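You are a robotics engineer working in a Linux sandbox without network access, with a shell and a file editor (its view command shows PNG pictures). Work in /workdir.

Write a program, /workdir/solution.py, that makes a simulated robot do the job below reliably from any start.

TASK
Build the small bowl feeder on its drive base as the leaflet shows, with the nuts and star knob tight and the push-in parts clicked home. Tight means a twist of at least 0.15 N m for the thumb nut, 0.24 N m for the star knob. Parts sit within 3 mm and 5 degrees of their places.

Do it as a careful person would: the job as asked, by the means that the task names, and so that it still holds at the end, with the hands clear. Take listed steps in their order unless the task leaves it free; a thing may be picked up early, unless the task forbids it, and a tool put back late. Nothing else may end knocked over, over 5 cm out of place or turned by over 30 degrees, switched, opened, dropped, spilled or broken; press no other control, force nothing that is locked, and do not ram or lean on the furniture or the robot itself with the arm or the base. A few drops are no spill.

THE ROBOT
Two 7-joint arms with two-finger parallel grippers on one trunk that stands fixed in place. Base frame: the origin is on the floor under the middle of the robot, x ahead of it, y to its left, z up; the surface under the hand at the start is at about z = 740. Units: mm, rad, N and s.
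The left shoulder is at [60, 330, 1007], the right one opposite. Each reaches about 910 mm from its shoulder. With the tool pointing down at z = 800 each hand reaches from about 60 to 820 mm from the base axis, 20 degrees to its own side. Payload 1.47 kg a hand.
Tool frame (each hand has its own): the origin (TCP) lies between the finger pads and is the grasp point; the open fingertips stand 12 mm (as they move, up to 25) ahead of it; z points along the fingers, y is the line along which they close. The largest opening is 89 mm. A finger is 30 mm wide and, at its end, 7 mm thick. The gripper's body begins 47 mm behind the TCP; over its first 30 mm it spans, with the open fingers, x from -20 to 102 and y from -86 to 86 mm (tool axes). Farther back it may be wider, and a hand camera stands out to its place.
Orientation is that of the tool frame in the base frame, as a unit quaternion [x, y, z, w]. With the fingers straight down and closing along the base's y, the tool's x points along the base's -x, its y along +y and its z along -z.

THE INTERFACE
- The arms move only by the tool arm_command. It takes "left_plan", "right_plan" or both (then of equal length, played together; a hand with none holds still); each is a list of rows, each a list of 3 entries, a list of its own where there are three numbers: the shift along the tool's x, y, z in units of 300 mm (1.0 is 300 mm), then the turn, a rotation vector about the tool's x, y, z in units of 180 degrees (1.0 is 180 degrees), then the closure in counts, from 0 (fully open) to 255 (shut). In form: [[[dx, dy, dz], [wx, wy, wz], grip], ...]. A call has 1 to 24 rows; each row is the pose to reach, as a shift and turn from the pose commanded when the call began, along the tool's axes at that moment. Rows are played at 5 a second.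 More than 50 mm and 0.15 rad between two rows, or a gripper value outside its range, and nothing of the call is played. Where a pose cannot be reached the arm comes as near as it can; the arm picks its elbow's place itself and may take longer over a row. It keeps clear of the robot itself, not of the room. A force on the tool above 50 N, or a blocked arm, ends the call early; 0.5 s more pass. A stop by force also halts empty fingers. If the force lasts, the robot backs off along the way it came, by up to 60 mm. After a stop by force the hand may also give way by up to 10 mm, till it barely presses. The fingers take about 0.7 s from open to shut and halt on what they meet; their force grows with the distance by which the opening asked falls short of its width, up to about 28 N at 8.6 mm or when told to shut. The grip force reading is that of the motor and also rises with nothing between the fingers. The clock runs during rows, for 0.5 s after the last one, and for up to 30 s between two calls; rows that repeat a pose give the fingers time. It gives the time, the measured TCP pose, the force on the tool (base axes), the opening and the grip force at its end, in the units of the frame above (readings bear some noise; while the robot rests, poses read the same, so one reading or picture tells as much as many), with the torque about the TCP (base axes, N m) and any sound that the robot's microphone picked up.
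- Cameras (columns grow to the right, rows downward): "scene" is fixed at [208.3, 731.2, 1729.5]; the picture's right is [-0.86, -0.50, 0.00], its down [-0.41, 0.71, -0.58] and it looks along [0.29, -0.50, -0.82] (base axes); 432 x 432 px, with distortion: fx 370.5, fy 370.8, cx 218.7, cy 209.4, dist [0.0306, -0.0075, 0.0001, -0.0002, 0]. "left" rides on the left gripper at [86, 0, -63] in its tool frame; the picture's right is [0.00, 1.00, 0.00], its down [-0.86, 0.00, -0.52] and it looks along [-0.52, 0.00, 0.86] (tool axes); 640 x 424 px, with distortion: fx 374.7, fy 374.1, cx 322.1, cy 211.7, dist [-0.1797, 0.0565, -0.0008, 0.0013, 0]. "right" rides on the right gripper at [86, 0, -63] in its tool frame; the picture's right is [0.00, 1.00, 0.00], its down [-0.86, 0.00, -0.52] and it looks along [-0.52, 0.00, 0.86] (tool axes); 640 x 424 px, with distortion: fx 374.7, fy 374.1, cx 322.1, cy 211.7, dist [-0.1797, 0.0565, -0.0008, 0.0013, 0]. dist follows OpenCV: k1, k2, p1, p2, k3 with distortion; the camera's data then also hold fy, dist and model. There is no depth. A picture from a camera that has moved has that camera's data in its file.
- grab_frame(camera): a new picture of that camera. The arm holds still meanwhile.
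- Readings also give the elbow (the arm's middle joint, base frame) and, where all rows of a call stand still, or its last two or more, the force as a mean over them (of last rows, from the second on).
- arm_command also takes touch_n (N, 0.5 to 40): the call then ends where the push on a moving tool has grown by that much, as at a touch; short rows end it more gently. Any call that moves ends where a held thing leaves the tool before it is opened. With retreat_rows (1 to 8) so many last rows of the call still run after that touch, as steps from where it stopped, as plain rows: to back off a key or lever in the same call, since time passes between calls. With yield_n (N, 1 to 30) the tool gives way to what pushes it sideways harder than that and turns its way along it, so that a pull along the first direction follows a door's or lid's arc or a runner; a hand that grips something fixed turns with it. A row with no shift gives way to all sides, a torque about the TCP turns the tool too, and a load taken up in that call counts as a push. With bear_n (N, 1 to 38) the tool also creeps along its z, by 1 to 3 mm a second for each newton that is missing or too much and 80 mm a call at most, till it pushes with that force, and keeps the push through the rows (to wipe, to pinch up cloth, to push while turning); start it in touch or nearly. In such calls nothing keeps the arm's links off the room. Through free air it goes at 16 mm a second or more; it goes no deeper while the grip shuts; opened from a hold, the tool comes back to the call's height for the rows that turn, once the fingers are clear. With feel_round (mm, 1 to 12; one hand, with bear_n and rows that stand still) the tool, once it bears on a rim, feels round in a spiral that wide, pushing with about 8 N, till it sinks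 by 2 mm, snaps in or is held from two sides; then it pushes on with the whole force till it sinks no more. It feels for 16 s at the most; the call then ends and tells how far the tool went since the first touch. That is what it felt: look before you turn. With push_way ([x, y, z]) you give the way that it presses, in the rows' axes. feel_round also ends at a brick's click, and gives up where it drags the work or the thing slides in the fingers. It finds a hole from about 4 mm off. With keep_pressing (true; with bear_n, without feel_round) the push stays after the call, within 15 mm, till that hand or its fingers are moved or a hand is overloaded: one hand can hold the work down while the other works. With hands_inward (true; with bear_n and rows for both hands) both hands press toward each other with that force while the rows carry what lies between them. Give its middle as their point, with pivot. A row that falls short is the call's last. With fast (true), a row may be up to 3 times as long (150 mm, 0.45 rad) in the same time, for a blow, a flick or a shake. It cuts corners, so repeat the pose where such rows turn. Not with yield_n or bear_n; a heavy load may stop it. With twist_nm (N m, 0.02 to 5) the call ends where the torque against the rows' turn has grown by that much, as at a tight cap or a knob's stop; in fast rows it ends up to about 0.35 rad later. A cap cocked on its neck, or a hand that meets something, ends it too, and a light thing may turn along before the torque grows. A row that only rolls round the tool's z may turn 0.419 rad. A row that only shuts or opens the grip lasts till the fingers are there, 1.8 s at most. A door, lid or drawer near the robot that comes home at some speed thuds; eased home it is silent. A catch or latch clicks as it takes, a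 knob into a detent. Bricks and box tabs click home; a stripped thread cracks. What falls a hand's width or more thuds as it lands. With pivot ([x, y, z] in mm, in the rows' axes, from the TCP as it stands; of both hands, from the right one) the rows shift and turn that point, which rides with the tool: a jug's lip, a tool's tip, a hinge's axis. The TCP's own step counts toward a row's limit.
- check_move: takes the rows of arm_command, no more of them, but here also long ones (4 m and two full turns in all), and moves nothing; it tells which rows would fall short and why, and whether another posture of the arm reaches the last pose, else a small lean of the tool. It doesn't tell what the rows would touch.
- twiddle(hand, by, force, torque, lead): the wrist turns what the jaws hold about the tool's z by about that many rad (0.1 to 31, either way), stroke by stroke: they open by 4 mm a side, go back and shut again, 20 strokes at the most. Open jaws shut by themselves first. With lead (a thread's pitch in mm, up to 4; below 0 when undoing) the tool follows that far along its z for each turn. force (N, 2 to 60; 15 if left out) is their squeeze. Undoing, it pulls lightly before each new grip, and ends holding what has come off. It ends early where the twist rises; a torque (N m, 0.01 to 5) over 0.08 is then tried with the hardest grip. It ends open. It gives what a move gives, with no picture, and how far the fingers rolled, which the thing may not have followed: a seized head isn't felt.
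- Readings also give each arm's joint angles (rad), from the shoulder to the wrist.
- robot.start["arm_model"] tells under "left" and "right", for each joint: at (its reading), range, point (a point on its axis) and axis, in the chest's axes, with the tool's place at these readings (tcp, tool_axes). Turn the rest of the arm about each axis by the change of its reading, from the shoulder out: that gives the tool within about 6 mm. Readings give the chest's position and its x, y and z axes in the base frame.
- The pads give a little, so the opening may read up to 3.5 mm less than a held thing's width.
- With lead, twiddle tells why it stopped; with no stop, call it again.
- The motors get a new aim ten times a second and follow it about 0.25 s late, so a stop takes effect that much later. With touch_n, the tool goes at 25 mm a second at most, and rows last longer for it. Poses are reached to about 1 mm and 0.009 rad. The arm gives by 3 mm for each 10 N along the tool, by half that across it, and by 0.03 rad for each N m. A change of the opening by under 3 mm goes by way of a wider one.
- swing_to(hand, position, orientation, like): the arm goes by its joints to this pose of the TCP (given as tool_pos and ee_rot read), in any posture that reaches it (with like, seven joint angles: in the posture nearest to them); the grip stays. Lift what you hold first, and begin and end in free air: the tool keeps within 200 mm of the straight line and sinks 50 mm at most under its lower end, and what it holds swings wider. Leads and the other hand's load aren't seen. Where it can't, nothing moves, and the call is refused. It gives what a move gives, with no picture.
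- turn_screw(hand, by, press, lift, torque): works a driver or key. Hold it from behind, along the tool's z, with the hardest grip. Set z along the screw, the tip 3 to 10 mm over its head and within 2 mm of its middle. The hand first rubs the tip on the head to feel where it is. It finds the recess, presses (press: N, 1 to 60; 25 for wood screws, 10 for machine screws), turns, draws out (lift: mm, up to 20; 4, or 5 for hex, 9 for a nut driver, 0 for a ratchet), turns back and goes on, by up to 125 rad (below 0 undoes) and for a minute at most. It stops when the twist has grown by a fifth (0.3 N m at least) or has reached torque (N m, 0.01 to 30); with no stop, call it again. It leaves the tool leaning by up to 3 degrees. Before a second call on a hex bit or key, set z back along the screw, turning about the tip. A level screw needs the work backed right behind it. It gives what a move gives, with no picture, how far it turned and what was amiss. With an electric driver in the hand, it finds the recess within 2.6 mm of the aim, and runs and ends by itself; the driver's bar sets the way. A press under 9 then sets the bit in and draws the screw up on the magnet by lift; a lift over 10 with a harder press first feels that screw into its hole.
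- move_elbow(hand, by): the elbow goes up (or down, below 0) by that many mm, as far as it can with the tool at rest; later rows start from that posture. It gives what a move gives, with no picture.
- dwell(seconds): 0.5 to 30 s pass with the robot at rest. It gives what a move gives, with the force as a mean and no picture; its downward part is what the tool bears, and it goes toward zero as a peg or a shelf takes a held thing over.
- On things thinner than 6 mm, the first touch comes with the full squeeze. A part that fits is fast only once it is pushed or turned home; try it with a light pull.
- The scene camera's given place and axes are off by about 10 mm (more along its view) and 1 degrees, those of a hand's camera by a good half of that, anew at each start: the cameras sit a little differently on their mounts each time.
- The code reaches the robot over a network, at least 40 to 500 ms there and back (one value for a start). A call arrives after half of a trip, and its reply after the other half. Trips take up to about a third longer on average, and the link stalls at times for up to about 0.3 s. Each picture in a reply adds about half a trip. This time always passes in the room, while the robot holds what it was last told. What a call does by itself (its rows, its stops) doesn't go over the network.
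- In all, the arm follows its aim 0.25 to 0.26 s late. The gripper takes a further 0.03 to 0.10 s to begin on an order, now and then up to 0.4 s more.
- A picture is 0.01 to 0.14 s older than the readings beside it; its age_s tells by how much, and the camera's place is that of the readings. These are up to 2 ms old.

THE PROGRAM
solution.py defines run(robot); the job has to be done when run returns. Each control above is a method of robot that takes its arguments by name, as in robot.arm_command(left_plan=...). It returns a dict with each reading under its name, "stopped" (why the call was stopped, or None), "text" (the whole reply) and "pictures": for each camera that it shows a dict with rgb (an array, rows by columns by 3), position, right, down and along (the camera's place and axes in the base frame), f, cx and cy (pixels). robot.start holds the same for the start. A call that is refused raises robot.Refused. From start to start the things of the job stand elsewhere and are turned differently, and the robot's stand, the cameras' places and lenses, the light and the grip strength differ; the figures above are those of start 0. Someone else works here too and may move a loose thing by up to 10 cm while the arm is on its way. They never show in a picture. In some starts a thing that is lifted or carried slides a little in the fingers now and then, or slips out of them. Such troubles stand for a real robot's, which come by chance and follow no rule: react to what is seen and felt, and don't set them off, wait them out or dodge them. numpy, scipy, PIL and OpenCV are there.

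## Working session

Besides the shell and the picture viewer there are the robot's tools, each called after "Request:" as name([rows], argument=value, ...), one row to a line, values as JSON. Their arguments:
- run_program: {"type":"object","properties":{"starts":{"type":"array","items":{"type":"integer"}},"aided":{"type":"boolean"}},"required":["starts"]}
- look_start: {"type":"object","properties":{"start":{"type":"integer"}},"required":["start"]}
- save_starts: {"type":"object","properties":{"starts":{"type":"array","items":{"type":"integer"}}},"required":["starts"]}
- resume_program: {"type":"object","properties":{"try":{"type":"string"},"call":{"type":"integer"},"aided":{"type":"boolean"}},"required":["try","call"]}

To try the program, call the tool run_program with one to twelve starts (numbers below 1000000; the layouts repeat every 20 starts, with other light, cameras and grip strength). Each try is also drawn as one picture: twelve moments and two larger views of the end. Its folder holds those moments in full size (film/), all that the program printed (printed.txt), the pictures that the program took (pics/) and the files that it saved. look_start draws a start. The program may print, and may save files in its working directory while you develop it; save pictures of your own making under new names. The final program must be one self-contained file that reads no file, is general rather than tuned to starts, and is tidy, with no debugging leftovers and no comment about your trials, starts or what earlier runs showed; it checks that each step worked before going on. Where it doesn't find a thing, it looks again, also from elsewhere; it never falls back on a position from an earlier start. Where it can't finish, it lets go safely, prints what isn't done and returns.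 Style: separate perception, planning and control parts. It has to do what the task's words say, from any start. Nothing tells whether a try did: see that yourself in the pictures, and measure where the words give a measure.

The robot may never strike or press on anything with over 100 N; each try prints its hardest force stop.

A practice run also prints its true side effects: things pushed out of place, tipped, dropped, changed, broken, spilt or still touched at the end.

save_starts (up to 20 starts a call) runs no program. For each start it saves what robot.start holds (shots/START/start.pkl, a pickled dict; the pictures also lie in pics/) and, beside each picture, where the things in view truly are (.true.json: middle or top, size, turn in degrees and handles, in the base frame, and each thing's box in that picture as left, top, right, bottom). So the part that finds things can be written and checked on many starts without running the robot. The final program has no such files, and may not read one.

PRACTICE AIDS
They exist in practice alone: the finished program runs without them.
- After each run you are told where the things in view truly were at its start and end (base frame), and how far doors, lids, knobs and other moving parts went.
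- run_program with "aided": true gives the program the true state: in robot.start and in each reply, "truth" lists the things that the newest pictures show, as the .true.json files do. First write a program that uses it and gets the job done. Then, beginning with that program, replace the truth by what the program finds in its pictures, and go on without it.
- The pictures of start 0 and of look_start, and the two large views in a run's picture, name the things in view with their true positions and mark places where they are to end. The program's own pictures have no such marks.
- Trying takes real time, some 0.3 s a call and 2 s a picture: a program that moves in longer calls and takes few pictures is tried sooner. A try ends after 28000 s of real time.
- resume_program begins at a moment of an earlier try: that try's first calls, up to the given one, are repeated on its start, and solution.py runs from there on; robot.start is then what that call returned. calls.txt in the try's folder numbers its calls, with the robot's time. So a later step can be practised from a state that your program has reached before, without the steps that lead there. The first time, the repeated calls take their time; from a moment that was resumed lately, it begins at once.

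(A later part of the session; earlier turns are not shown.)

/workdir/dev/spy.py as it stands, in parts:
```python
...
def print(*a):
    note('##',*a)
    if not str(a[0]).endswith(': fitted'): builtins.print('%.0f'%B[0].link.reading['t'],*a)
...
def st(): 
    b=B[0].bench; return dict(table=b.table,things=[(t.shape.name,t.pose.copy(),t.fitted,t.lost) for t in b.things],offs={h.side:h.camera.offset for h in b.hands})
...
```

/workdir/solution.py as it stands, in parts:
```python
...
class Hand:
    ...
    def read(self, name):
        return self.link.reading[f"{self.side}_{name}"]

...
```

```bash
cd /workdir && cat src/85_builder.py dev/spy.py
```

```text
class Builder:
    """Works through the leaflet. Each round looks at where the step's part is and does what comes next for it."""
    ROUNDS = 14             # for any one step
    AWKWARD = 7.0           # the cost above which a part is rather set down on the way

    def __init__(self, robot):
        self.link = Link(robot)
        self.hands = {hand.arm: hand for hand in (Hand(self.link, side) for side in ("left", "right"))}
        self.bench, self.steps = Bench(list(self.hands.values())), leaflet_steps()
        self.parts, self.fast = {}, set()       # each step's part; the steps whose part has clicked or is tight
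        self.failures, self.staged = [], None

    def undone(self):
        return [step for step in self.steps if step not in self.parts or not self.parts[step].fitted or self.parts[step].lost]

    def build(self):
        for hand in self.hands.values():
            hand.swing(hand.arm.waiting)
        self.bench.survey()
        rounds = Counter()
        while self.undone():
            step = self.undone()[0]
            rounds[step] += 1
            if rounds[step] > self.ROUNDS:
                raise Trouble(f"the {step.shape.name} could not be fitted")
            part = self.part_for(step)
            if part.lost:
                part.fitted = False
                self.fast.discard(step)
                self.bench.relocate(part)
            try:
                self.advance(step, part)
            except Trouble as trouble:
                print(f"{step.shape.name}: {trouble}; trying again")

    def part_for(self, step):
        if step not in self.parts:
            spare = [thing for thing in self.bench.things if thing.shape is step.shape and thing not in self.parts.values()]
            self.parts[step] = min(spare, key=lambda thing: (thing.lost, distance(thing.pose, self.seat(step))))
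            self.failures, self.link.latched = [], False
        return self.parts[step]

    def seat(self, step):
        """Where a step's part belongs, given where the parts under it really are."""
        seat = self.bench.base.pose @ step.seat
        if not step.rests_on:
            return seat
        tops = [under.shape.corners[under.shape.corners[:, 2] > 0.5 * under.shape.height] for under in step.rests_on]
        ideal = np.vstack([place(self.bench.base.pose @ under.seat, top) for under, top in zip(step.rests_on, tops)])
        real = np.vstack([place(self.parts[under].pose, top) for under, top in zip(step.rests_on, tops)])
        turn = Rotation.align_vectors(real - real.mean(0), ideal - ideal.mean(0))[0]
        position = real.mean(0) + turn.apply(seat[:3, 3] - ideal.mean(0))
        return upright(*position[:2], seat[2, 3], yaw_of(turn.as_matrix() @ seat[:3, :3]))

    def progress(self, step, part):
        """Whether a part has entered its seat, and whether it is home."""
        seat = self.seat(step)
        *aside, height = part.pose[:3, 3] - seat[:3, 3]
        angle = np.arccos(part.pose[2, 2].clip(-1, 1)) if step.pitch else part.deviation(seat)[1]
        entered = np.hypot(*aside) < 3.5 and -3 < height < step.entry - 1.5 and angle < 0.2
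        return entered, entered and np.hypot(*aside) < 2.2 and abs(height) < 2 and angle < 0.07

    def advance(self, step, part):
        entered, home = self.progress(step, part)
        if step.clicks and self.link.latched:
            self.fast.add(step)
        if home and (step in self.fast or not (step.clicks or step.pitch)):
            part.fitted, part.pose = True, self.aligned(step, part.pose)
            print(f"{step.shape.name}: fitted")
        elif entered and step.pitch:
            self.tighten(step, part)
        elif entered and step.clicks:
            self.press_home(step, part)
        else:
            self.transfer(step, part)

    def aligned(self, step, actual):
        """Of the poses that look like the actual one, that nearest to the step's seat."""
        turn = yaw_of(self.seat(step)) - yaw_of(actual)
        return actual @ upright(yaw=turn - (wrap(turn, 2 * PI / step.shape.fold) if step.shape.fold else 0))

    def planner(self, part):
        return Planner(list(self.hands), self.bench.table, self.bench.known(part), self.failures)

    def carry_route(self, part, plan, start, rise):
        load = self.hands[plan.arm].load or Thing(part.shape, inverse(plan.grasp.pose))
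        return plan_route(plan.arm, Obstacles(self.bench.known(part)), self.bench.table, start, shifted(plan.goal, rise * UP),
                          round(plan.grasp.pinch.width), load)

    def workable(self, part, plans, rise, dearest=np.inf):
        """The first of the plans for which there are ways to the part and from there to its goal."""
        for plan in itertools.islice(itertools.takewhile(lambda plan: plan.cost < dearest, plans), 25):
            hand, hover = self.hands[plan.arm], backed_off(plan.pick, plan.grasp.standoff)
            if (self.carry_route(part, plan, plan.pick, rise) is not None
                    and (hand.load or self.bench.route(hand, hover, plan.grasp.opening) is not None)):
                return plan
        return None

    def transfer(self, step, part):
        """Takes a part to its seat or, if it cannot go there as it lies, stands it on open table."""
        planner, seat, rise = self.planner(part), self.seat(step), max(step.entry, step.passage) + 14
        slender = part.shape.height > 150
        direct = partial(self.workable, part, rise=rise)
        plan = None
        if part.standing or slender or self.progress(step, part)[0]:
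            plan = direct(planner.to_seat(part, seat), dearest=np.inf if slender or self.staged is part else self.AWKWARD)
        to_seat = plan is not None
        plan = plan or self.workable(part, planner.to_table(part, seat), 14)
        if plan is None:
            plan, to_seat = direct(planner.to_seat(part, seat)), True
        if plan is None:
            part.lost = True
            raise Trouble("there is no way to grip it")
        hand, sagging = self.hands[plan.arm], np.hypot(*(part.middle - plan.pick[:3, 3])[:2]) > 40
        self.pick_up(part, plan)
        try:
            if to_seat:
                self.try_seat(step, part, plan, rise, sagging)
            if hand.load:
                self.set_down(step, part, None if to_seat else plan, plan.grasp, hand)
        except Slipped:
            part.pose, part.lost, hand.load = hand.tool @ hand.load.pose, True, None
            raise

    def pick_up(self, part, plan):
        hand, grasp = self.hands[plan.arm], plan.grasp
        self.failures.append(plan.pick)
        self.bench.travel(hand, backed_off(plan.pick, grasp.standoff), grasp.opening)
        goal = self.bench.confirm(part, hand) @ plan.pick
        if distance(goal, plan.pick) > 4:
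            self.failures.pop()
            raise Trouble("it has been moved")
        hand.approach(goal)
        hand.grip(part.shape, grasp, goal)
        self.failures.pop()
        self.link.latched = False

    def carry(self, part, plan, rise, sagging):
        """Carries the load to a little over its goal, and looks how it hangs in the fingers there."""
        hand = self.hands[plan.arm]
        way = self.carry_route(part, plan, hand.tool, rise)
        if way is None:
            raise Trouble("there is no way to carry it")
        hand.follow(way[:1], way[1:], [shifted(plan.goal, rise * UP)])
        view = hand.look()
        seen = refine_held(hand.load, view, sagging)
        if seen.score > 0.22:
            hand.load = seen
        return view

    def try_seat(self, step, part, plan, rise, sagging):
        """Carries the load to its seat and fits it there; if that fails it stays in the hand."""
        hand = self.hands[plan.arm]
        turn = inverse(self.seat(step)) @ plan.goal @ inverse(plan.grasp.pose)
        try:
            view = self.carry(part, plan, rise, sagging)
            self.remeasure(view, part, [Thing(part.shape, hand.tool @ hand.load.pose)])
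            hand.insert(self.seat(step) @ turn, step)
        except Slipped:
            raise
        except Trouble as trouble:
            print(f"{step.shape.name}: {trouble}; setting it down")
            self.failures.append(plan.goal)
            return
        part.pose = hand.tool @ hand.load.pose
        hand.let_go(plan.grasp)
        self.inspect(step, part, hand)

    def set_down(self, step, part, plan, grasp, hand):
        """Stands the load on the table, by a plan or wherever there is room."""
        if plan is None:
            part.pose = hand.tool @ inverse(grasp.pose)
            plan = self.workable(part, self.planner(part).to_table(replace(part), self.seat(step), (hand, grasp)), 14)
        if plan is None:
            raise Stuck(f"there is nowhere to put the {part.shape.name} down")
        self.carry(part, plan, 14, False)
        hand.feel(shifted(plan.goal, -1 * UP), 2.5, 2.5)
        released = hand.tool @ hand.load.pose
        part.pose, self.staged = released, part
        hand.let_go(grasp)
        part.pose = upright(*released[:2, 3], TABLE_Z, yaw_of(released))
        seen = refine(part, [hand.look()], self.bench.known(part), doubts=(12, 6, 3, 2, 1.5, 1, 1))
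        part.pose, part.lost = seen.pose, released[2, 2] < 0.9 or seen.score < 0.42

    def remeasure(self, view, part, covers=()):
        """Corrects the poses of the fitted parts that others are still to rest on."""
        for under in {under for step in self.undone() for under in step.rests_on} - set(self.undone()):
            thing = self.parts[under]
            seen = refine_seated(thing, view, self.bench.known(thing, *[part] * len(covers)) + list(covers))
            if seen.score > 0.33 and seen.seen > 200 and distance(seen.pose, thing.pose) < 2.5:
                thing.pose = seen.pose

    def inspect(self, step, part, hand):
        """Looks how a part sits that has just been let go of in its seat."""
        view, seat, others = hand.look(), self.seat(step), self.bench.known(part)
        level = replace(part, pose=upright(*seat[:3, 3], yaw_of(part.pose)))
        turns = [level] + [replace(level, pose=level.pose @ upright(yaw=turn)) for turn in (0.35, -0.35) if step.pitch and part.shape.fold]
        seen = max((refine_height(turned, view, others, (part.pose[2, 3] - seat[2, 3], 0, 6)) for turned in turns),
                   key=lambda fit: fit.score)
        if abs(seen.pose[2, 3] - seat[2, 3]) < 1.8:
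            seen.pose[2, 3] = seat[2, 3]
        seen = refine_seated(seen, view, others)
        part.pose, part.lost = seen.pose, seen.score < 0.27
        self.remeasure(view, part)

    def from_above(self, part, tools, grasp):
        """Brings the best hand over the best of some upright poses of the tool, and gives both."""
        stances = self.planner(part).stances(tools, grasp, list(self.hands))
        choices = sorted(((cost + 0.3 * abs(wrist) + distance(self.hands[arm].tool, tool) / 300, arm, tool)
                          for arm in stances for tool, cost, wrist in stances[arm]), key=lambda choice: choice[0])
        for _, arm, tool in choices:
            hand, hover = self.hands[arm], backed_off(tool, grasp.standoff)
            if self.bench.route(hand, hover, grasp.opening) is not None:
                self.bench.travel(hand, hover, grasp.opening)
                return hand, tool
        raise Trouble("no hand gets at it")

    def tighten(self, step, part):
        """Screws down a part that sits on its stud."""
        seat, pinch = self.seat(step), PINCHES[part.shape][0]
        grasp = Grasp(part.shape, pinch, pointing_down(pinch.point + (fingertip(pinch.width) - pinch.depth + 1.5) * UP, 0), 0)
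        at = upright(*seat[:2, 3], part.pose[2, 3], yaw_of(part.pose))
        hand, tool = self.from_above(part, at @ symmetries(part.shape) @ grasp.pose, grasp)
        hand.approach(tool)
        if hand.screw(shifted(tool, seat[:3, 3] - at[:3, 3]), step):
            self.fast.add(step)
        part.pose = upright(*seat[:3, 3], yaw_of(hand.tool @ inverse(grasp.pose)))
        hand.follow([backed_off(hand.tool, grasp.standoff)])
        self.inspect(step, part, hand)

    def press_home(self, step, part):
        """Presses on a part that has entered its seat but has not clicked."""
        seat, top = self.seat(step), (0, 0, part.shape.height)
        grasp = Grasp(part.shape, Pinch(top, "round", 0, 0), pointing_down(top + fingertip(0) * UP, 0), 0)
        hand, tool = self.from_above(part, upright(*part.pose[:3, 3]) @ symmetries(KNOB) @ grasp.pose, grasp)
        hand.press(shifted(tool, (seat[2, 3] - part.pose[2, 3]) * UP))
        hand.follow([backed_off(hand.tool, grasp.standoff)])
        hand.set_fingers(60)
        self.inspect(step, part, hand)

    def withdraw(self):
        """Lowers whatever a hand still holds till it rests, lets go, and takes both hands away."""
        for hand in self.hands.values():
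            with suppress(Trouble):
                if hand.load:
                    hand.feel(shifted(hand.tool, (TABLE_Z - hand.tool[2, 3]) * UP), 3, 4.0)
            with suppress(Trouble):
                if hand.load:
                    hand.load = None
                    hand.set_fingers(hand.opening + SPARE_OPENING)
                self.bench.park(hand)


def run(robot):
    builder = Builder(robot)
    try:
        builder.build()
    except (Trouble, Stuck) as trouble:
        print(f"Stopping: {trouble}.")
    builder.withdraw()
    undone = [step.shape.name for step in builder.undone()]
    print("Not fitted: " + ", ".join(undone) + "." if undone else "The feeder is built.")
# ---- dev only: logging ----
import pickle, json, time, traceback, builtins
np.set_printoptions(precision=2,suppress=True,linewidth=200)
LOG=open('trace.txt','w'); B=[None]; NP=[0]; META=[]; NC=[0]
def note(*a): builtins.print('%4d %5.0f'%(NC[0],B[0].link.reading['t'] if B[0] else 0),*a,file=LOG,flush=True)
def print(*a):
    note('##',*a)
    if not str(a[0]).endswith(': fitted'): builtins.print('%.0f'%B[0].link.reading['t'],*a)
def wrapm(cls,name,after=None,before=None):
    f=getattr(cls,name) if cls else globals()[name]
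    def g(*a,**k):
        if before: before(*a,**k)
        r=f(*a,**k)
        if after: after(r,*a,**k)
        return r
    setattr(cls,name,g) if cls else globals().__setitem__(name,g)
def st(): 
    b=B[0].bench; return dict(table=b.table,things=[(t.shape.name,t.pose.copy(),t.fitted,t.lost) for t in b.things],offs={h.side:h.camera.offset for h in b.hands})
def pz(T): return '%s tilt %.0f yaw %.0f'%((T[:3,3]-[0,0,740]).round(1),np.degrees(np.arccos(T[2,2].clip(-1,1))),np.degrees(yaw_of(T)))
def _call(r,s,c,**a):
    NC[0]+=1
    if r.get('heard') or (r.get('stopped') and 'as much as' not in r['stopped']) or c=='twiddle': note('   call',c,r.get('heard'),(r.get('stopped') or '')[:90],r.get('fingers rolled',''))
    if 'short' in r['text']: note('   TEXT',[l for l in r['text'].split('\n') if 'short' in l])
wrapm(Link,'call',_call)
def _look(v,h):
    NC[0]+=1; NP[0]+=1; META.append(dict(hand=h.side,tool=h.tool,opening=h.opening,load=h.load and (h.load.shape.name,h.load.pose),call=NC[0],**st())); pickle.dump(META,open('meta.pkl','wb'))
wrapm(Hand,'look',_look)
wrapm(Builder,'__init__',lambda r,s,robot:B.__setitem__(0,s))
wrapm(Bench,'survey',lambda r,s:note('survey',s.table.ravel(),' '.join('%s %.2f%s'%(t.shape.name.split()[-1],t.score,' LOST'*t.lost) for t in s.things),pz(s.base.pose)))
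wrapm(Bench,'confirm',lambda r,s,p,h:note('  confirm',p.shape.name,'pic',NP[0],(p.middle-place(inverse(r),p.middle)).round(1),'%.2f'%LAST[0].score))
wrapm(Bench,'relocate',lambda r,s,p:(note('  relocated',p.shape.name,pz(p.pose),'pic',NP[0]),builtins.print('   found',pz(p.pose))),lambda s,p:note('  relocate',p.shape.name,'pic',NP[0]+1,pz(p.pose)))
LAST=[None]; wrapm(None,'refine',lambda r,*a,**k:LAST.__setitem__(0,r))
wrapm(Search,'identify',lambda r,s,shape,spot,standing:standing or note('    identify',shape.name,pz(r.pose),'%.2f'%r.score))
wrapm(None,'refine_held',lambda r,l,v,sag:note('  held pic',NP[0],(r.pose-l.pose)[:3,3].round(1),np.degrees(rotation_vector(r.pose@inverse(l.pose))).round(1),'%.2f'%r.score,int(r.seen)))
wrapm(None,'refine_seated',lambda r,t,v,o:note('    seated',t.shape.name,'pic',NP[0],(r.middle-t.middle).round(1),'%.2f'%r.score,int(r.seen)))
wrapm(None,'refine_height',lambda r,t,v,o,rises:o and note('    height %.1f (%.1f) %.2f'%(r.pose[2,3]-t.pose[2,3],rises[0],r.score)))
def lean(T): return round(np.degrees(np.arccos(-T[2,2].clip(-1,1)))*np.sign(-T[2,0] or 1))
wrapm(Builder,'pick_up',lambda r,s,p,pl:note('  gripped',s.hands[pl.arm].opening),lambda s,p,pl:note('pick',p.shape.name,pz(p.pose),s.hands[pl.arm].side,'cost %.1f grip %.1f lean %d -> %d'%(pl.cost,pl.grasp.cost,lean(pl.pick),lean(pl.goal)),'to',pz(pl.goal@inverse(pl.grasp.pose))))
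GOAL=[None]
def _feel(r,h,goal,force,step):
    if GOAL[0] is not None: note('    feel',force,(h.tool-GOAL[0])[:3,3].round(1),'F',h.read('ft_force'),'w',h.opening,'latched'*h.link.latched)
wrapm(Hand,'feel',_feel)
wrapm(Hand,'insert',lambda *a:GOAL.__setitem__(0,None),lambda h,seat,step:GOAL.__setitem__(0,seat@inverse(h.load.pose)))
wrapm(Hand,'press',lambda *a:GOAL.__setitem__(0,None),lambda h,goal:GOAL.__setitem__(0,goal))
wrapm(Builder,'inspect',lambda r,s,step,p,h:note('  inspect',(inverse(s.bench.base.pose@step.seat)@p.pose)[:3,3].round(1),'angle %.1f'%np.degrees(p.deviation(s.bench.base.pose@step.seat)[1]),'lost'*p.lost,s.progress(step,p),'latched'*s.link.latched))
wrapm(Builder,'set_down',lambda r,s,step,p,*a:note('  set down',pz(p.pose),'%.2f'%LAST[0].score,'lost'*p.lost))
_run=run
def run(robot):
    t0=time.time()
    try: _run(robot)
    except Exception: note(traceback.format_exc()); builtins.print(traceback.format_exc()[-700:])
    builtins.print('calls',NC[0],'pics',NP[0],'real %.0f cpu %.0f'%(time.time()-t0,time.process_time()))
```

```bash
cd /workdir && python - <<'E'
s=open('dev/spy.py').read()
s=s.replace("call=NC[0],**st()","call=NC[0],truth=TRUTH[0],**st()")
s=s.replace("_run=run\n","""TRUTH=[None]
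class Proxy:
    def __init__(s,r): s.r=r
    def __getattr__(s,n): return getattr(s.r,n)
    def grab_frame(s,**k):
        r=s.r.grab_frame(**k); TRUTH[0]=r.get('truth'); return r
_run=run
""").replace("try: _run(robot)","try: _run(Proxy(robot))")
open('dev/spy.py','w').write(s)
E
python dev/build.py dev/spy.py && python -c "
import ast,sys,builtins
src=open('solution.py').read()
import symtable
top=symtable.symtable(src,'s','exec')
defined={s.get_name() for s in top.get_symbols() if s.is_assigned() or s.is_imported() or s.is_namespace()}|set(dir(builtins))
def walk(t):
    for s in t.get_symbols():
        if s.is_global() and s.is_referenced() and s.get_name() not in defined: print(t.get_name(),s.get_name())
    for c in t.get_children(): walk(c)
walk(top)
"; cat dev/build.py
```

```text
1996 lines
import glob,sys
text=''
for f in sorted(glob.glob('/workdir/src/*.py'))+sys.argv[1:]:
    text+=open(f).read().strip('\n')+'\n\n\n'
open('/workdir/solution.py','w').write(text.rstrip('\n')+'\n')
compile(text,'solution.py','exec'); print(text.count('\n'),'lines')
```

Request:
run_program(starts=[0,9], aided=true)

```text
start 0: the program ran to its end; ended at 163 s after 66 calls; force stops 0; side effects: none; picture: runs/016_start0/film.png
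truly, at the start (base frame, mm): magnet coil middle [709.0, 15.0, 768.0], turned -93.0 degrees; leaf spring pack middle [354.0, -2.0, 788.0], turned 6.0 degrees; leaf spring pack middle [633.0, 300.0, 788.0], turned 56.0 degrees; leaf spring pack middle [340.0, 341.0, 788.0], turned -75.0 degrees; armature plate middle [313.0, 169.0, 773.0], turned 36.0 degrees; feeder bowl middle [526.0, 537.0, 767.0], turned 133.0 degrees; centre cone middle [488.0, -96.0, 746.0], turned 180.0 degrees; feed rail middle [573.0, -373.0, 748.0], turned -173.0 degrees; square post middle [615.0, -270.0, 834.0], turned -90.0 degrees; level switch middle [351.0, -368.0, 762.0], turned 97.0 degrees; thumb nut middle [664.0, 102.0, 747.0], turned -98.0 degrees; thumb nut middle [453.0, -406.0, 747.0], turned -87.0 degrees; thumb nut middle [549.0, -109.0, 747.0], turned 70.0 degrees; star knob middle [773.0, -124.0, 755.0], turned 33.0 degrees; rail pillar middle [615.0, -150.0, 833.0], turned -90.0 degrees; rail pillar middle [615.0, -210.0, 833.0], turned -90.0 degrees
truly, at the end (base frame, mm): magnet coil middle [709.0, 15.0, 768.0], turned -93.0 degrees; leaf spring pack middle [354.0, -2.0, 788.0], turned 6.0 degrees; leaf spring pack middle [633.0, 300.0, 788.0], turned 56.0 degrees; leaf spring pack middle [340.0, 341.0, 788.0], turned -75.0 degrees; armature plate middle [313.0, 169.0, 773.0], turned 36.0 degrees; feeder bowl middle [526.0, 537.0, 767.0], turned 133.0 degrees; centre cone middle [488.0, -96.0, 746.0], turned 180.0 degrees; feed rail middle [573.0, -373.0, 748.0], turned -173.0 degrees; square post middle [615.0, -270.0, 834.0], turned -90.0 degrees; level switch middle [351.0, -368.0, 762.0], turned 97.0 degrees; thumb nut middle [664.0, 102.0, 747.0], turned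 -98.0 degrees; thumb nut middle [453.0, -406.0, 747.0], turned -87.0 degrees; thumb nut middle [549.0, -109.0, 747.0], turned 70.0 degrees; star knob middle [773.0, -124.0, 755.0], turned 33.0 degrees; rail pillar middle [615.0, -150.0, 833.0], turned -90.0 degrees; rail pillar middle [615.0, -210.0, 833.0], turned -90.0 degrees
~~~~~~~^^^^^^^^^^^^^^^^^^
  File "solution.py", line 1950, in g
    if after: after(r,*a,**k)
              ~~~~~^^^^^^^^^^
  File "solution.py", line 1981, in <lambda>
    wrapm(Builder,'inspect',lambda r,s,step,p,h:note('  inspect',(inverse(s.bench.base.pose@step.seat)@p.pose)[:3,3].round(1),'angle %.1f'%np.degrees(p.deviation(s.bench.base.pose@step.seat)[1]),'lost'*p.lost,s.progress(step,p),'latched'*s.link.latched))
                                                                                                                                                                                                   ~~~~~~^~~~~~~
TypeError: can't multiply sequence by non-int of type 'numpy.bool'

calls 66 pics 17 real 207 cpu 74

start 9: the program ran to its end; ended at 156 s after 56 calls; force stops 0; side effects: none; picture: runs/016_start9/film.png
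truly, at the start (base frame, mm): magnet coil middle [524.0, 148.0, 768.0], turned -31.0 degrees; leaf spring pack middle [349.0, 149.0, 788.0], turned 173.0 degrees; leaf spring pack middle [324.0, 3.0, 788.0], turned 80.0 degrees; leaf spring pack middle [427.0, 88.0, 788.0], turned 170.0 degrees; armature plate middle [338.0, 328.0, 773.0], turned 60.0 degrees; feeder bowl middle [551.0, 369.0, 767.0], turned 173.0 degrees; centre cone middle [626.0, -271.0, 746.0], turned -122.0 degrees; feed rail middle [381.0, -489.0, 748.0], turned 162.0 degrees; square post middle [565.0, -470.0, 834.0], turned -90.0 degrees; level switch middle [414.0, -306.0, 762.0], turned -57.0 degrees; thumb nut middle [697.0, -377.0, 747.0], turned -2.0 degrees; thumb nut middle [327.0, -572.0, 747.0], turned 148.0 degrees; thumb nut middle [600.0, -392.0, 747.0], turned 77.0 degrees; star knob middle [283.0, -270.0, 755.0], turned 62.0 degrees; rail pillar middle [565.0, -350.0, 833.0], turned -90.0 degrees; rail pillar middle [565.0, -410.0, 833.0], turned -90.0 degrees
truly, at the end (base frame, mm): magnet coil middle [524.0, 148.0, 768.0], turned -31.0 degrees; leaf spring pack middle [349.0, 149.0, 788.0], turned 173.0 degrees; leaf spring pack middle [324.0, 3.0, 788.0], turned 80.0 degrees; leaf spring pack middle [427.0, 88.0, 788.0], turned 170.0 degrees; armature plate middle [338.0, 328.0, 773.0], turned 60.0 degrees; feeder bowl middle [551.0, 369.0, 767.0], turned 173.0 degrees; centre cone middle [626.0, -271.0, 746.0], turned -122.0 degrees; feed rail middle [381.0, -489.0, 748.0], turned 162.0 degrees; square post middle [565.0, -470.0, 834.0], turned -90.0 degrees; level switch middle [414.0, -306.0, 762.0], turned -57.0 degrees; thumb nut middle [697.0, -377.0, 747.0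], turned -2.0 degrees; thumb nut middle [327.0, -572.0, 747.0], turned 148.0 degrees; thumb nut middle [600.0, -392.0, 747.0], turned 77.0 degrees; star knob middle [283.0, -270.0, 755.0], turned 62.0 degrees; rail pillar middle [565.0, -350.0, 833.0], turned -90.0 degrees; rail pillar middle [565.0, -410.0, 833.0], turned -90.0 degrees
~~~~~~~^^^^^^^^^^^^^^^^^^
  File "solution.py", line 1950, in g
    if after: after(r,*a,**k)
              ~~~~~^^^^^^^^^^
  File "solution.py", line 1981, in <lambda>
    wrapm(Builder,'inspect',lambda r,s,step,p,h:note('  inspect',(inverse(s.bench.base.pose@step.seat)@p.pose)[:3,3].round(1),'angle %.1f'%np.degrees(p.deviation(s.bench.base.pose@step.seat)[1]),'lost'*p.lost,s.progress(step,p),'latched'*s.link.latched))
                                                                                                                                                                                                   ~~~~~~^~~~~~~
TypeError: can't multiply sequence by non-int of type 'numpy.bool'

calls 56 pics 17 real 208 cpu 79
```

```bash
cd /workdir && sed -i "s/'lost'\*p.lost/'lost'*bool(p.lost)/g; s/' LOST'\*t.lost/' LOST'*bool(t.lost)/" dev/spy.py && python dev/build.py dev/spy.py && for s in 0 9; do grep -v '^ *File\|^    [a-z~ ]*[\^~]' runs/016_start$s/trace.txt | cut -c1-330 | head -30; done; ls runs/016_start0; head -70 runs/016_start0/calls.txt | cut -c1-140
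```

```text
1996 lines
  39    98 survey [ 260. -556.  984.  756.] base 0.44 leaflet 0.88 coil 0.70 bowl 0.70 plate 0.69 rack 0.57 cone 0.80 rail 0.73 pack 0.61 pack 0.59 switch 0.59 pack 0.57 knob 0.81 nut 0.77 nut 0.75 nut 0.72 fuse 0.69 sensor 0.69 relay 0.65 knob 0.60 post 1.00 pillar 1.00 pillar 1.00 [529.9 155.2  -0. ] tilt 0 yaw 0
  39    98 pick speed knob [671.1 -87.5   0. ] tilt 0 yaw 4 left cost 1.8 grip 0.0 lean -15 -> -15 to [498.1 -14.8  46.2] tilt 0 yaw 120
  41   133   confirm speed knob pic 15 [-0.5  0.4 -0. ] 0.54
  47   141   gripped 23.5
  49   144   held pic 16 [ 0.2  0.  -0.8] [-0.  0. -0.] 0.51 732
  53   149     feel 3 [ 0.2  0.4 11.4] F [-0.7, 0.7, -0.3] w 23.5 
  58   154     feel 3 [ 1.   0.9 12.3] F [-1.7, 1.4, 0.0] w 23.5 
  63   161    call arm_command snap stopped in row 7 (left hand): the force on the tool changed by as much as was asked; the c 
  63   161     feel 3 [-0.4  0.5  1.1] F [-0.8, -0.3, -0.4] w 23.5 latched
  66   163     height 1.9 (1.1) 0.62
  66   163     seated speed knob pic 17 [-0.1 -0.  -0. ] 0.62 521
  66   163 Traceback (most recent call last):
    try: _run(Proxy(robot))
    builder.build()
    self.advance(step, part)
    self.transfer(step, part)
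    self.try_seat(step, part, plan, rise, sagging)
    self.inspect(step, part, hand)
    if after: after(r,*a,**k)
    wrapm(Builder,'inspect',lambda r,s,step,p,h:note('  inspect',(inverse(s.bench.base.pose@step.seat)@p.pose)[:3,3].round(1),'angle %.1f'%np.degrees(p.deviation(s.bench.base.pose@step.seat)[1]),'lost'*p.lost,s.progress(step,p),'latched'*s.link.latched))
TypeError: can't multiply sequence by non-int of type 'numpy.bool'

  39    98 survey [ 208. -752.  932.  564.] base 0.36 leaflet 0.91 coil 0.64 bowl 0.63 plate 0.61 rack 0.55 cone 0.79 rail 0.70 switch 0.58 pack 0.55 pack 0.53 pack 0.46 knob 0.79 sensor 0.75 nut 0.74 nut 0.71 nut 0.68 relay 0.62 fuse 0.62 knob 0.56 post 1.00 pillar 1.00 pillar 1.00 [479.9 -45.1  -0. ] tilt 0 yaw 0
  39    98 pick speed knob [ 346.1 -413.9    0. ] tilt 0 yaw -1 right cost 0.0 grip 0.0 lean 0 -> 0 to [ 447.9 -215.1   46.2] tilt 0 yaw -90
  42   136   confirm speed knob pic 15 [ 0.1  0.3 -0. ] 0.60
  47   143   gripped 22.7
  49   148   held pic 16 [-0.   0.  -0.7] [ 0. -0. -0.] 0.49 663
  53   153    call arm_command snap stopped in row 7 (right hand): the force on the tool changed by as much as was asked; the  
  53   153     feel 3 [ 0.3 -0.1  1. ] F [1.0, 0.9, -2.3] w 22.7 latched
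  56   156     height 0.9 (1.0) 0.66
  56   156     seated speed knob pic 17 [-0.  -0.5  0. ] 0.61 535
  56   156 Traceback (most recent call last):
    try: _run(Proxy(robot))
    builder.build()
    self.advance(step, part)
    self.transfer(step, part)
    self.try_seat(step, part, plan, rise, sagging)
    self.inspect(step, part, hand)
    if after: after(r,*a,**k)
    wrapm(Builder,'inspect',lambda r,s,step,p,h:note('  inspect',(inverse(s.bench.base.pose@step.seat)@p.pose)[:3,3].round(1),'angle %.1f'%np.degrees(p.deviation(s.bench.base.pose@step.seat)[1]),'lost'*p.lost,s.progress(step,p),'latched'*s.link.latched))
TypeError: can't multiply sequence by non-int of type 'numpy.bool'

calls.txt
film
film.png
meta.pkl
pics
printed.txt
solution.py
trace.txt
1 2.3 s swing_to
2 5.0 s swing_to
3 7.8 s arm_command
4 7.9 s grab_frame
5 11.0 s arm_command
6 11.2 s grab_frame
7 16.7 s arm_command
8 18.9 s arm_command
9 19.1 s grab_frame
10 22.2 s arm_command
11 22.3 s grab_frame
12 27.8 s arm_command
13 28.6 s arm_command
14 31.4 s arm_command
15 31.5 s grab_frame
16 34.6 s arm_command
17 34.8 s grab_frame
18 40.3 s arm_command
19 42.5 s arm_command
20 42.7 s grab_frame
21 45.8 s arm_command
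22 46.0 s grab_frame
23 60.9 s arm_command
24 61.1 s grab_frame
25 66.2 s arm_command
26 66.4 s grab_frame
27 71.3 s arm_command
28 73.3 s swing_to
29 74.3 s arm_command
30 74.4 s grab_frame
31 79.7 s arm_command
32 85.2 s arm_command
33 85.3 s grab_frame
34 90.3 s arm_command
35 92.0 s swing_to
36 92.8 s arm_command
37 93.0 s grab_frame
38 98.3 s arm_command
39 98.5 s grab_frame
40 132.8 s arm_command
41 132.9 s grab_frame
42 133.9 s arm_command
43 136.5 s arm_command
44 137.6 s arm_command
45 138.6 s arm_command
46 139.7 s arm_command
47 140.7 s arm_command
48 144.3 s arm_command
49 144.4 s grab_frame
50 145.8 s arm_command
51 146.8 s arm_command
52 147.8 s arm_command
53 149.2 s arm_command
54 150.0 s arm_command
55 151.1 s arm_command
56 152.1 s arm_command
57 153.2 s arm_command
58 154.4 s arm_command
59 155.3 s arm_command
60 156.3 s arm_command
61 157.4 s arm_command
62 158.4 s arm_command
63 160.6 s arm_command
64 161.6 s arm_command
65 162.8 s arm_command
66 163.0 s grab_frame
```

Request:
run_program(starts=[0,9,2,5], aided=true)

```text
start 0: the program ran to its end; ended at 2960 s after 1617 calls; force stops 0; side effects: none; picture: runs/017_start0/film.png
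truly, at the start (base frame, mm): magnet coil middle [709.0, 15.0, 768.0], turned -93.0 degrees; leaf spring pack middle [354.0, -2.0, 788.0], turned 6.0 degrees; leaf spring pack middle [633.0, 300.0, 788.0], turned 56.0 degrees; leaf spring pack middle [340.0, 341.0, 788.0], turned -75.0 degrees; armature plate middle [313.0, 169.0, 773.0], turned 36.0 degrees; feeder bowl middle [526.0, 537.0, 767.0], turned 133.0 degrees; centre cone middle [488.0, -96.0, 746.0], turned 180.0 degrees; feed rail middle [573.0, -373.0, 748.0], turned -173.0 degrees; square post middle [615.0, -270.0, 834.0], turned -90.0 degrees; level switch middle [351.0, -368.0, 762.0], turned 97.0 degrees; thumb nut middle [664.0, 102.0, 747.0], turned -98.0 degrees; thumb nut middle [453.0, -406.0, 747.0], turned -87.0 degrees; thumb nut middle [549.0, -109.0, 747.0], turned 70.0 degrees; star knob middle [773.0, -124.0, 755.0], turned 33.0 degrees; rail pillar middle [615.0, -150.0, 833.0], turned -90.0 degrees; rail pillar middle [615.0, -210.0, 833.0], turned -90.0 degrees
truly, at the end (base frame, mm): magnet coil middle [530.0, 156.0, 808.0], turned -78.0 degrees; leaf spring pack middle [504.0, 110.0, 828.0], turned 149.0 degrees; leaf spring pack middle [582.0, 155.0, 828.0], turned -90.0 degrees; armature plate middle [522.0, 161.0, 889.0], turned 31.0 degrees; feeder bowl middle [528.0, 155.0, 915.0], turned -89.0 degrees; centre cone middle [531.0, 155.0, 904.0], turned -153.0 degrees; feed rail middle [446.0, 36.0, 925.0], turned -90.0 degrees; level switch middle [565.0, 77.0, 932.0], turned -89.0 degrees; star knob middle [530.0, 155.0, 924.0], turned 2.0 degrees; rail pillar middle [438.0, 70.0, 841.0], turned -58.0 degrees; rail pillar middle [439.0, 0.0, 841.0], turned -57.0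 degrees; rail sensor middle [438.0, 36.0, 941.0], turned 90.0 degrees; plug-in relay middle [588.0, -15.0, 804.0], turned 90.0 degrees; fuse carrier middle [543.0, -14.0, 799.0], turned -101.0 degrees; speed knob middle [498.0, -15.0, 795.0], turned 19.0 degrees
328 relay: the relay did not find its seat; setting it down
446 relay: the relay did not find its seat; setting it down
564 relay: the relay did not find its seat; setting it down
688 relay: the relay did not find its seat; setting it down
807 relay: the relay did not find its seat; setting it down
917 relay: the relay did not find its seat; setting it down
1043 relay: the relay did not find its seat; setting it down
1164 relay: the relay did not find its seat; setting it down
1281 relay: the relay did not find its seat; setting it down
1394 relay: the relay did not find its seat; setting it down
1416 relay: the relay is not where it was; trying again
   found [ 361.7 -107.     0.4] tilt 0 yaw 30
2733 rail sensor: the left arm did not get through: out of reach; trying again
2793 rail sensor: the rail sensor is not where it was; trying again
   found [437.4  34.9 186.7] tilt 9 yaw 91
2960 The feeder is built.
calls 1617 pics 138 real 4517 cpu 226

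start 9: the program ran to its end; ended at 1677 s after 1286 calls; force stops 0; side effects: none; picture: runs/017_start9/film.png
truly, at the start (base frame, mm): magnet coil middle [524.0, 148.0, 768.0], turned -31.0 degrees; leaf spring pack middle [349.0, 149.0, 788.0], turned 173.0 degrees; leaf spring pack middle [324.0, 3.0, 788.0], turned 80.0 degrees; leaf spring pack middle [427.0, 88.0, 788.0], turned 170.0 degrees; armature plate middle [338.0, 328.0, 773.0], turned 60.0 degrees; feeder bowl middle [551.0, 369.0, 767.0], turned 173.0 degrees; centre cone middle [626.0, -271.0, 746.0], turned -122.0 degrees; feed rail middle [381.0, -489.0, 748.0], turned 162.0 degrees; square post middle [565.0, -470.0, 834.0], turned -90.0 degrees; level switch middle [414.0, -306.0, 762.0], turned -57.0 degrees; thumb nut middle [697.0, -377.0, 747.0], turned -2.0 degrees; thumb nut middle [327.0, -572.0, 747.0], turned 148.0 degrees; thumb nut middle [600.0, -392.0, 747.0], turned 77.0 degrees; star knob middle [283.0, -270.0, 755.0], turned 62.0 degrees; rail pillar middle [565.0, -350.0, 833.0], turned -90.0 degrees; rail pillar middle [565.0, -410.0, 833.0], turned -90.0 degrees
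truly, at the end (base frame, mm): magnet coil middle [524.0, 148.0, 768.0], turned -31.0 degrees; leaf spring pack middle [349.0, 149.0, 788.0], turned 173.0 degrees; leaf spring pack middle [324.0, 3.0, 788.0], turned 80.0 degrees; leaf spring pack middle [427.0, 88.0, 788.0], turned 170.0 degrees; armature plate middle [338.0, 328.0, 773.0], turned 60.0 degrees; feeder bowl middle [551.0, 369.0, 767.0], turned 173.0 degrees; centre cone middle [626.0, -271.0, 746.0], turned -122.0 degrees; feed rail middle [381.0, -489.0, 748.0], turned 162.0 degrees; square post middle [565.0, -470.0, 834.0], turned -90.0 degrees; level switch middle [414.0, -306.0, 762.0], turned -57.0 degrees; thumb nut middle [697.0, -377.0, 747.0], turned -2.0 degrees; thumb nut middle [327.0, -572.0, 747.0], turned 148.0 degrees; thumb nut middle [600.0, -392.0, 747.0], turned 77.0 degrees; star knob middle [283.0, -270.0, 755.0], turned 62.0 degrees; rail pillar middle [565.0, -350.0, 833.0], turned -90.0 degrees; rail pillar middle [565.0, -410.0, 833.0], turned -90.0 degrees
298 relay: the relay did not find its seat; setting it down
413 relay: the relay did not find its seat; setting it down
601 relay: the relay did not find its seat; setting it down
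716 relay: the relay did not find its seat; setting it down
834 relay: the relay did not find its seat; setting it down
942 relay: the relay did not find its seat; setting it down
1058 relay: the relay did not find its seat; setting it down
1177 relay: the relay did not find its seat; setting it down
1293 relay: the relay did not find its seat; setting it down
1413 relay: the relay did not find its seat; setting it down
1534 relay: the relay did not find its seat; setting it down
1655 relay: the relay did not find its seat; setting it down
1670 Stopping: the relay could not be fitted.
1677 Not fitted: relay, magnet coil, spring pack, spring pack, spring pack, armature plate, thumb nut, thumb nut, thumb nut, feeder bowl, centre cone, star knob, rail pillar, rail pillar, feed rail, rail sensor, square post, level switch.
calls 1286 pics 74 real 2554 cpu 156

start 2: the program ran to its end; ended at 3034 s after 1570 calls; force stops 0; side effects: none; picture: runs/017_start2/film.png
truly, at the start (base frame, mm): magnet coil middle [558.0, 214.0, 768.0], turned -38.0 degrees; leaf spring pack middle [263.0, 256.0, 788.0], turned -117.0 degrees; leaf spring pack middle [290.0, 69.0, 788.0], turned -165.0 degrees; leaf spring pack middle [371.0, 221.0, 788.0], turned -162.0 degrees; armature plate middle [307.0, 391.0, 773.0], turned -114.0 degrees; feeder bowl middle [524.0, 364.0, 767.0], turned 109.0 degrees; centre cone middle [283.0, -411.0, 746.0], turned -11.0 degrees; feed rail middle [437.0, -358.0, 748.0], turned 47.0 degrees; square post middle [565.0, -370.0, 834.0], turned -90.0 degrees; level switch middle [444.0, -230.0, 762.0], turned -63.0 degrees; thumb nut middle [313.0, -123.0, 747.0], turned 92.0 degrees; thumb nut middle [311.0, -194.0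, 747.0], turned -133.0 degrees; thumb nut middle [698.0, -143.0, 747.0], turned -176.0 degrees; star knob middle [301.0, -494.0, 755.0], turned 55.0 degrees; rail pillar middle [565.0, -250.0, 833.0], turned -90.0 degrees; rail pillar middle [565.0, -310.0, 833.0], turned -90.0 degrees
truly, at the end (base frame, mm): magnet coil middle [480.0, 55.0, 808.0], turned -60.0 degrees; leaf spring pack middle [454.0, 10.0, 828.0], turned 149.0 degrees; leaf spring pack middle [454.0, 100.0, 828.0], turned 29.0 degrees; leaf spring pack middle [532.0, 55.0, 828.0], turned -91.0 degrees; armature plate middle [478.0, 44.0, 889.0], turned 150.0 degrees; feeder bowl middle [477.0, 54.0, 915.0], turned -90.0 degrees; centre cone middle [480.0, 55.0, 904.0], turned 58.0 degrees; feed rail middle [396.0, -65.0, 925.0], turned -90.0 degrees; square post middle [515.0, -50.0, 842.0], turned -90.0 degrees; level switch middle [516.0, -23.0, 932.0], turned -91.0 degrees; thumb nut middle [460.0, 103.0, 871.0], turned 100.0 degrees; star knob middle [480.0, 54.0, 924.0], turned 63.0 degrees; rail pillar middle [389.0, -30.0, 841.0], turned -55.0 degrees; rail pillar middle [389.0, -100.0, 841.0], turned -55.0 degrees; rail sensor middle [387.0, -65.0, 940.0], turned 90.0 degrees; plug-in relay middle [538.0, -115.0, 805.0], turned -90.0 degrees
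351 relay: the relay did not find its seat; setting it down
366 relay: the relay is not where it was; trying again
   found [ 699.6 -217.2    0. ] tilt 0 yaw 178
508 relay: the relay did not find its seat; setting it down
623 relay: the relay did not find its seat; setting it down
821 relay: the relay did not find its seat; setting it down
940 relay: the relay did not find its seat; setting it down
1279 spring pack: the spring pack did not find its seat; setting it down
1475 armature plate: the armature plate did not find its seat; setting it down
1603 armature plate: the armature plate did not find its seat; setting it down
   found [338.5 542.1   0.3] tilt 0 yaw 19
2435 star knob: the star knob slipped out of the fingers; trying again
   found [ 330.1 -337.5   -0.7] tilt 0 yaw 163
2495 star knob: the star knob slipped out of the fingers; trying again
   found [ 318.4 -175.7   -0.5] tilt 0 yaw 157
2944 square post: the right arm did not get through: out of reach; trying again
3034 The feeder is built.
calls 1570 pics 137 real 4591 cpu 274

start 5: the program ran to its end; ended at 2956 s after 995 calls; force stops 0; side effects: none; picture: runs/017_start5/film.png
truly, at the start (base frame, mm): magnet coil middle [459.0, 240.0, 768.0], turned 173.0 degrees; leaf spring pack middle [633.0, 165.0, 788.0], turned -168.0 degrees; leaf spring pack middle [249.0, 302.0, 788.0], turned 57.0 degrees; leaf spring pack middle [298.0, 194.0, 788.0], turned 5.0 degrees; armature plate middle [351.0, 516.0, 773.0], turned 5.0 degrees; feeder bowl middle [544.0, 447.0, 767.0], turned -117.0 degrees; centre cone middle [285.0, -56.0, 746.0], turned -147.0 degrees; feed rail middle [776.0, -137.0, 748.0], turned 85.0 degrees; square post middle [565.0, -320.0, 834.0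], turned -90.0 degrees; level switch middle [338.0, -287.0, 762.0], turned -86.0 degrees; thumb nut middle [480.0, -222.0, 747.0], turned -96.0 degrees; thumb nut middle [400.0, -442.0, 747.0], turned 11.0 degrees; thumb nut middle [265.0, -239.0, 747.0], turned 133.0 degrees; star knob middle [311.0, -456.0, 755.0], turned 46.0 degrees; rail pillar middle [565.0, -200.0, 833.0], turned -90.0 degrees; rail pillar middle [565.0, -260.0, 833.0], turned -90.0 degrees
truly, at the end (base frame, mm): magnet coil middle [480.0, 105.0, 808.0], turned 154.0 degrees; leaf spring pack middle [532.0, 105.0, 828.0], turned -90.0 degrees; leaf spring pack middle [454.0, 60.0, 828.0], turned 149.0 degrees; leaf spring pack middle [454.0, 150.0, 828.0], turned 29.0 degrees; armature plate middle [490.0, 108.0, 889.0], turned -89.0 degrees; feeder bowl middle [478.0, 105.0, 915.0], turned -89.0 degrees; centre cone middle [480.0, 105.0, 904.0], turned -151.0 degrees; feed rail middle [776.0, -137.0, 748.0], turned 85.0 degrees; level switch middle [338.0, -287.0, 762.0], turned -86.0 degrees; thumb nut middle [460.0, 153.0, 871.0], turned 103.0 degrees; rail pillar middle [389.0, -50.0, 841.0], turned -59.0 degrees; rail pillar middle [388.0, 20.0, 841.0], turned -50.0 degrees; rail sensor middle [369.0, -107.0, 757.0], turned -108.0 degrees; plug-in relay middle [538.0, -65.0, 804.0], turned -91.0 degrees; fuse carrier middle [493.0, -65.0, 799.0], turned 141.0 degrees; speed knob middle [448.0, -65.0, 795.0], turned 53.0 degrees
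296 relay: the relay did not find its seat; setting it down
404 relay: the relay did not find its seat; setting it down
462 relay: the right arm did not get through: out of reach; trying again
472 relay: the right arm did not get through: out of reach; trying again
484 relay: the right arm did not get through: out of reach; trying again
495 relay: the right arm did not get through: out of reach; trying again
506 relay: the right arm did not get through: out of reach; trying again
553 relay: the fingers met something on their way in; trying again
587 relay: the relay is not where it was; trying again
   found [537.8 -63.   65.9] tilt 93 yaw 174
1394 thumb nut: the thumb nut slipped out of the fingers; trying again
   found [ 235.7 -144.    15.6] tilt 180 yaw -57
   found [ 416.6 -197.4   10.2] tilt 90 yaw -91
   found [ 563.9 -199.2    4.5] tilt 6 yaw -76
2258 feed rail: there is no way to grip it; trying again
   found [ 782.3 -137.5   -0.4] tilt 0 yaw 85
2304 feed rail: there is no way to grip it; trying again
   found [ 782.4 -137.7    0. ] tilt 0 yaw 85
2355 feed rail: there is no way to grip it; trying again
   found [ 782.4 -137.6   -0. ] tilt 0 yaw 85
2407 feed rail: there is no way to grip it; trying again
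   found [ 782.6 -137.7   -0.4] tilt 0 yaw 85
2458 feed rail: there is no way to grip it; trying again
   found [ 782.8 -137.7   -0.5] tilt 0 yaw 85
2510 feed rail: there is no way to grip it; trying again
   found [ 782.4 -137.7    0. ] tilt 0 yaw 85
2561 feed rail: there is no way to grip it; trying again
   found [ 782.4 -137.5   -0.1] tilt 0 yaw 85
2612 feed rail: there is no way to grip it; trying again
   found [ 782.4 -137.8    0. ] tilt 0 yaw 85
2663 feed rail: there is no way to grip it; trying again
   found [ 782.6 -137.7   -0.1] tilt 0 yaw 85
2715 feed rail: there is no way to grip it; trying again
   found [ 782.4 -137.7    0. ] tilt 0 yaw 85
2766 feed rail: there is no way to grip it; trying again
   found [ 782.5 -137.9    0. ] tilt 0 yaw 85
2818 feed rail: there is no way to grip it; trying again
   found [ 782.3 -137.6    0. ] tilt 0 yaw 85
2869 feed rail: there is no way to grip it; trying again
   found [ 782.5 -137.6   -0. ] tilt 0 yaw 85
2920 feed rail: there is no way to grip it; trying again
2920 Stopping: the feed rail could not be fitted.
2956 Not fitted: feed rail, rail sensor, square post, level switch.
calls 995 pics 156 real 4983 cpu 1151
```

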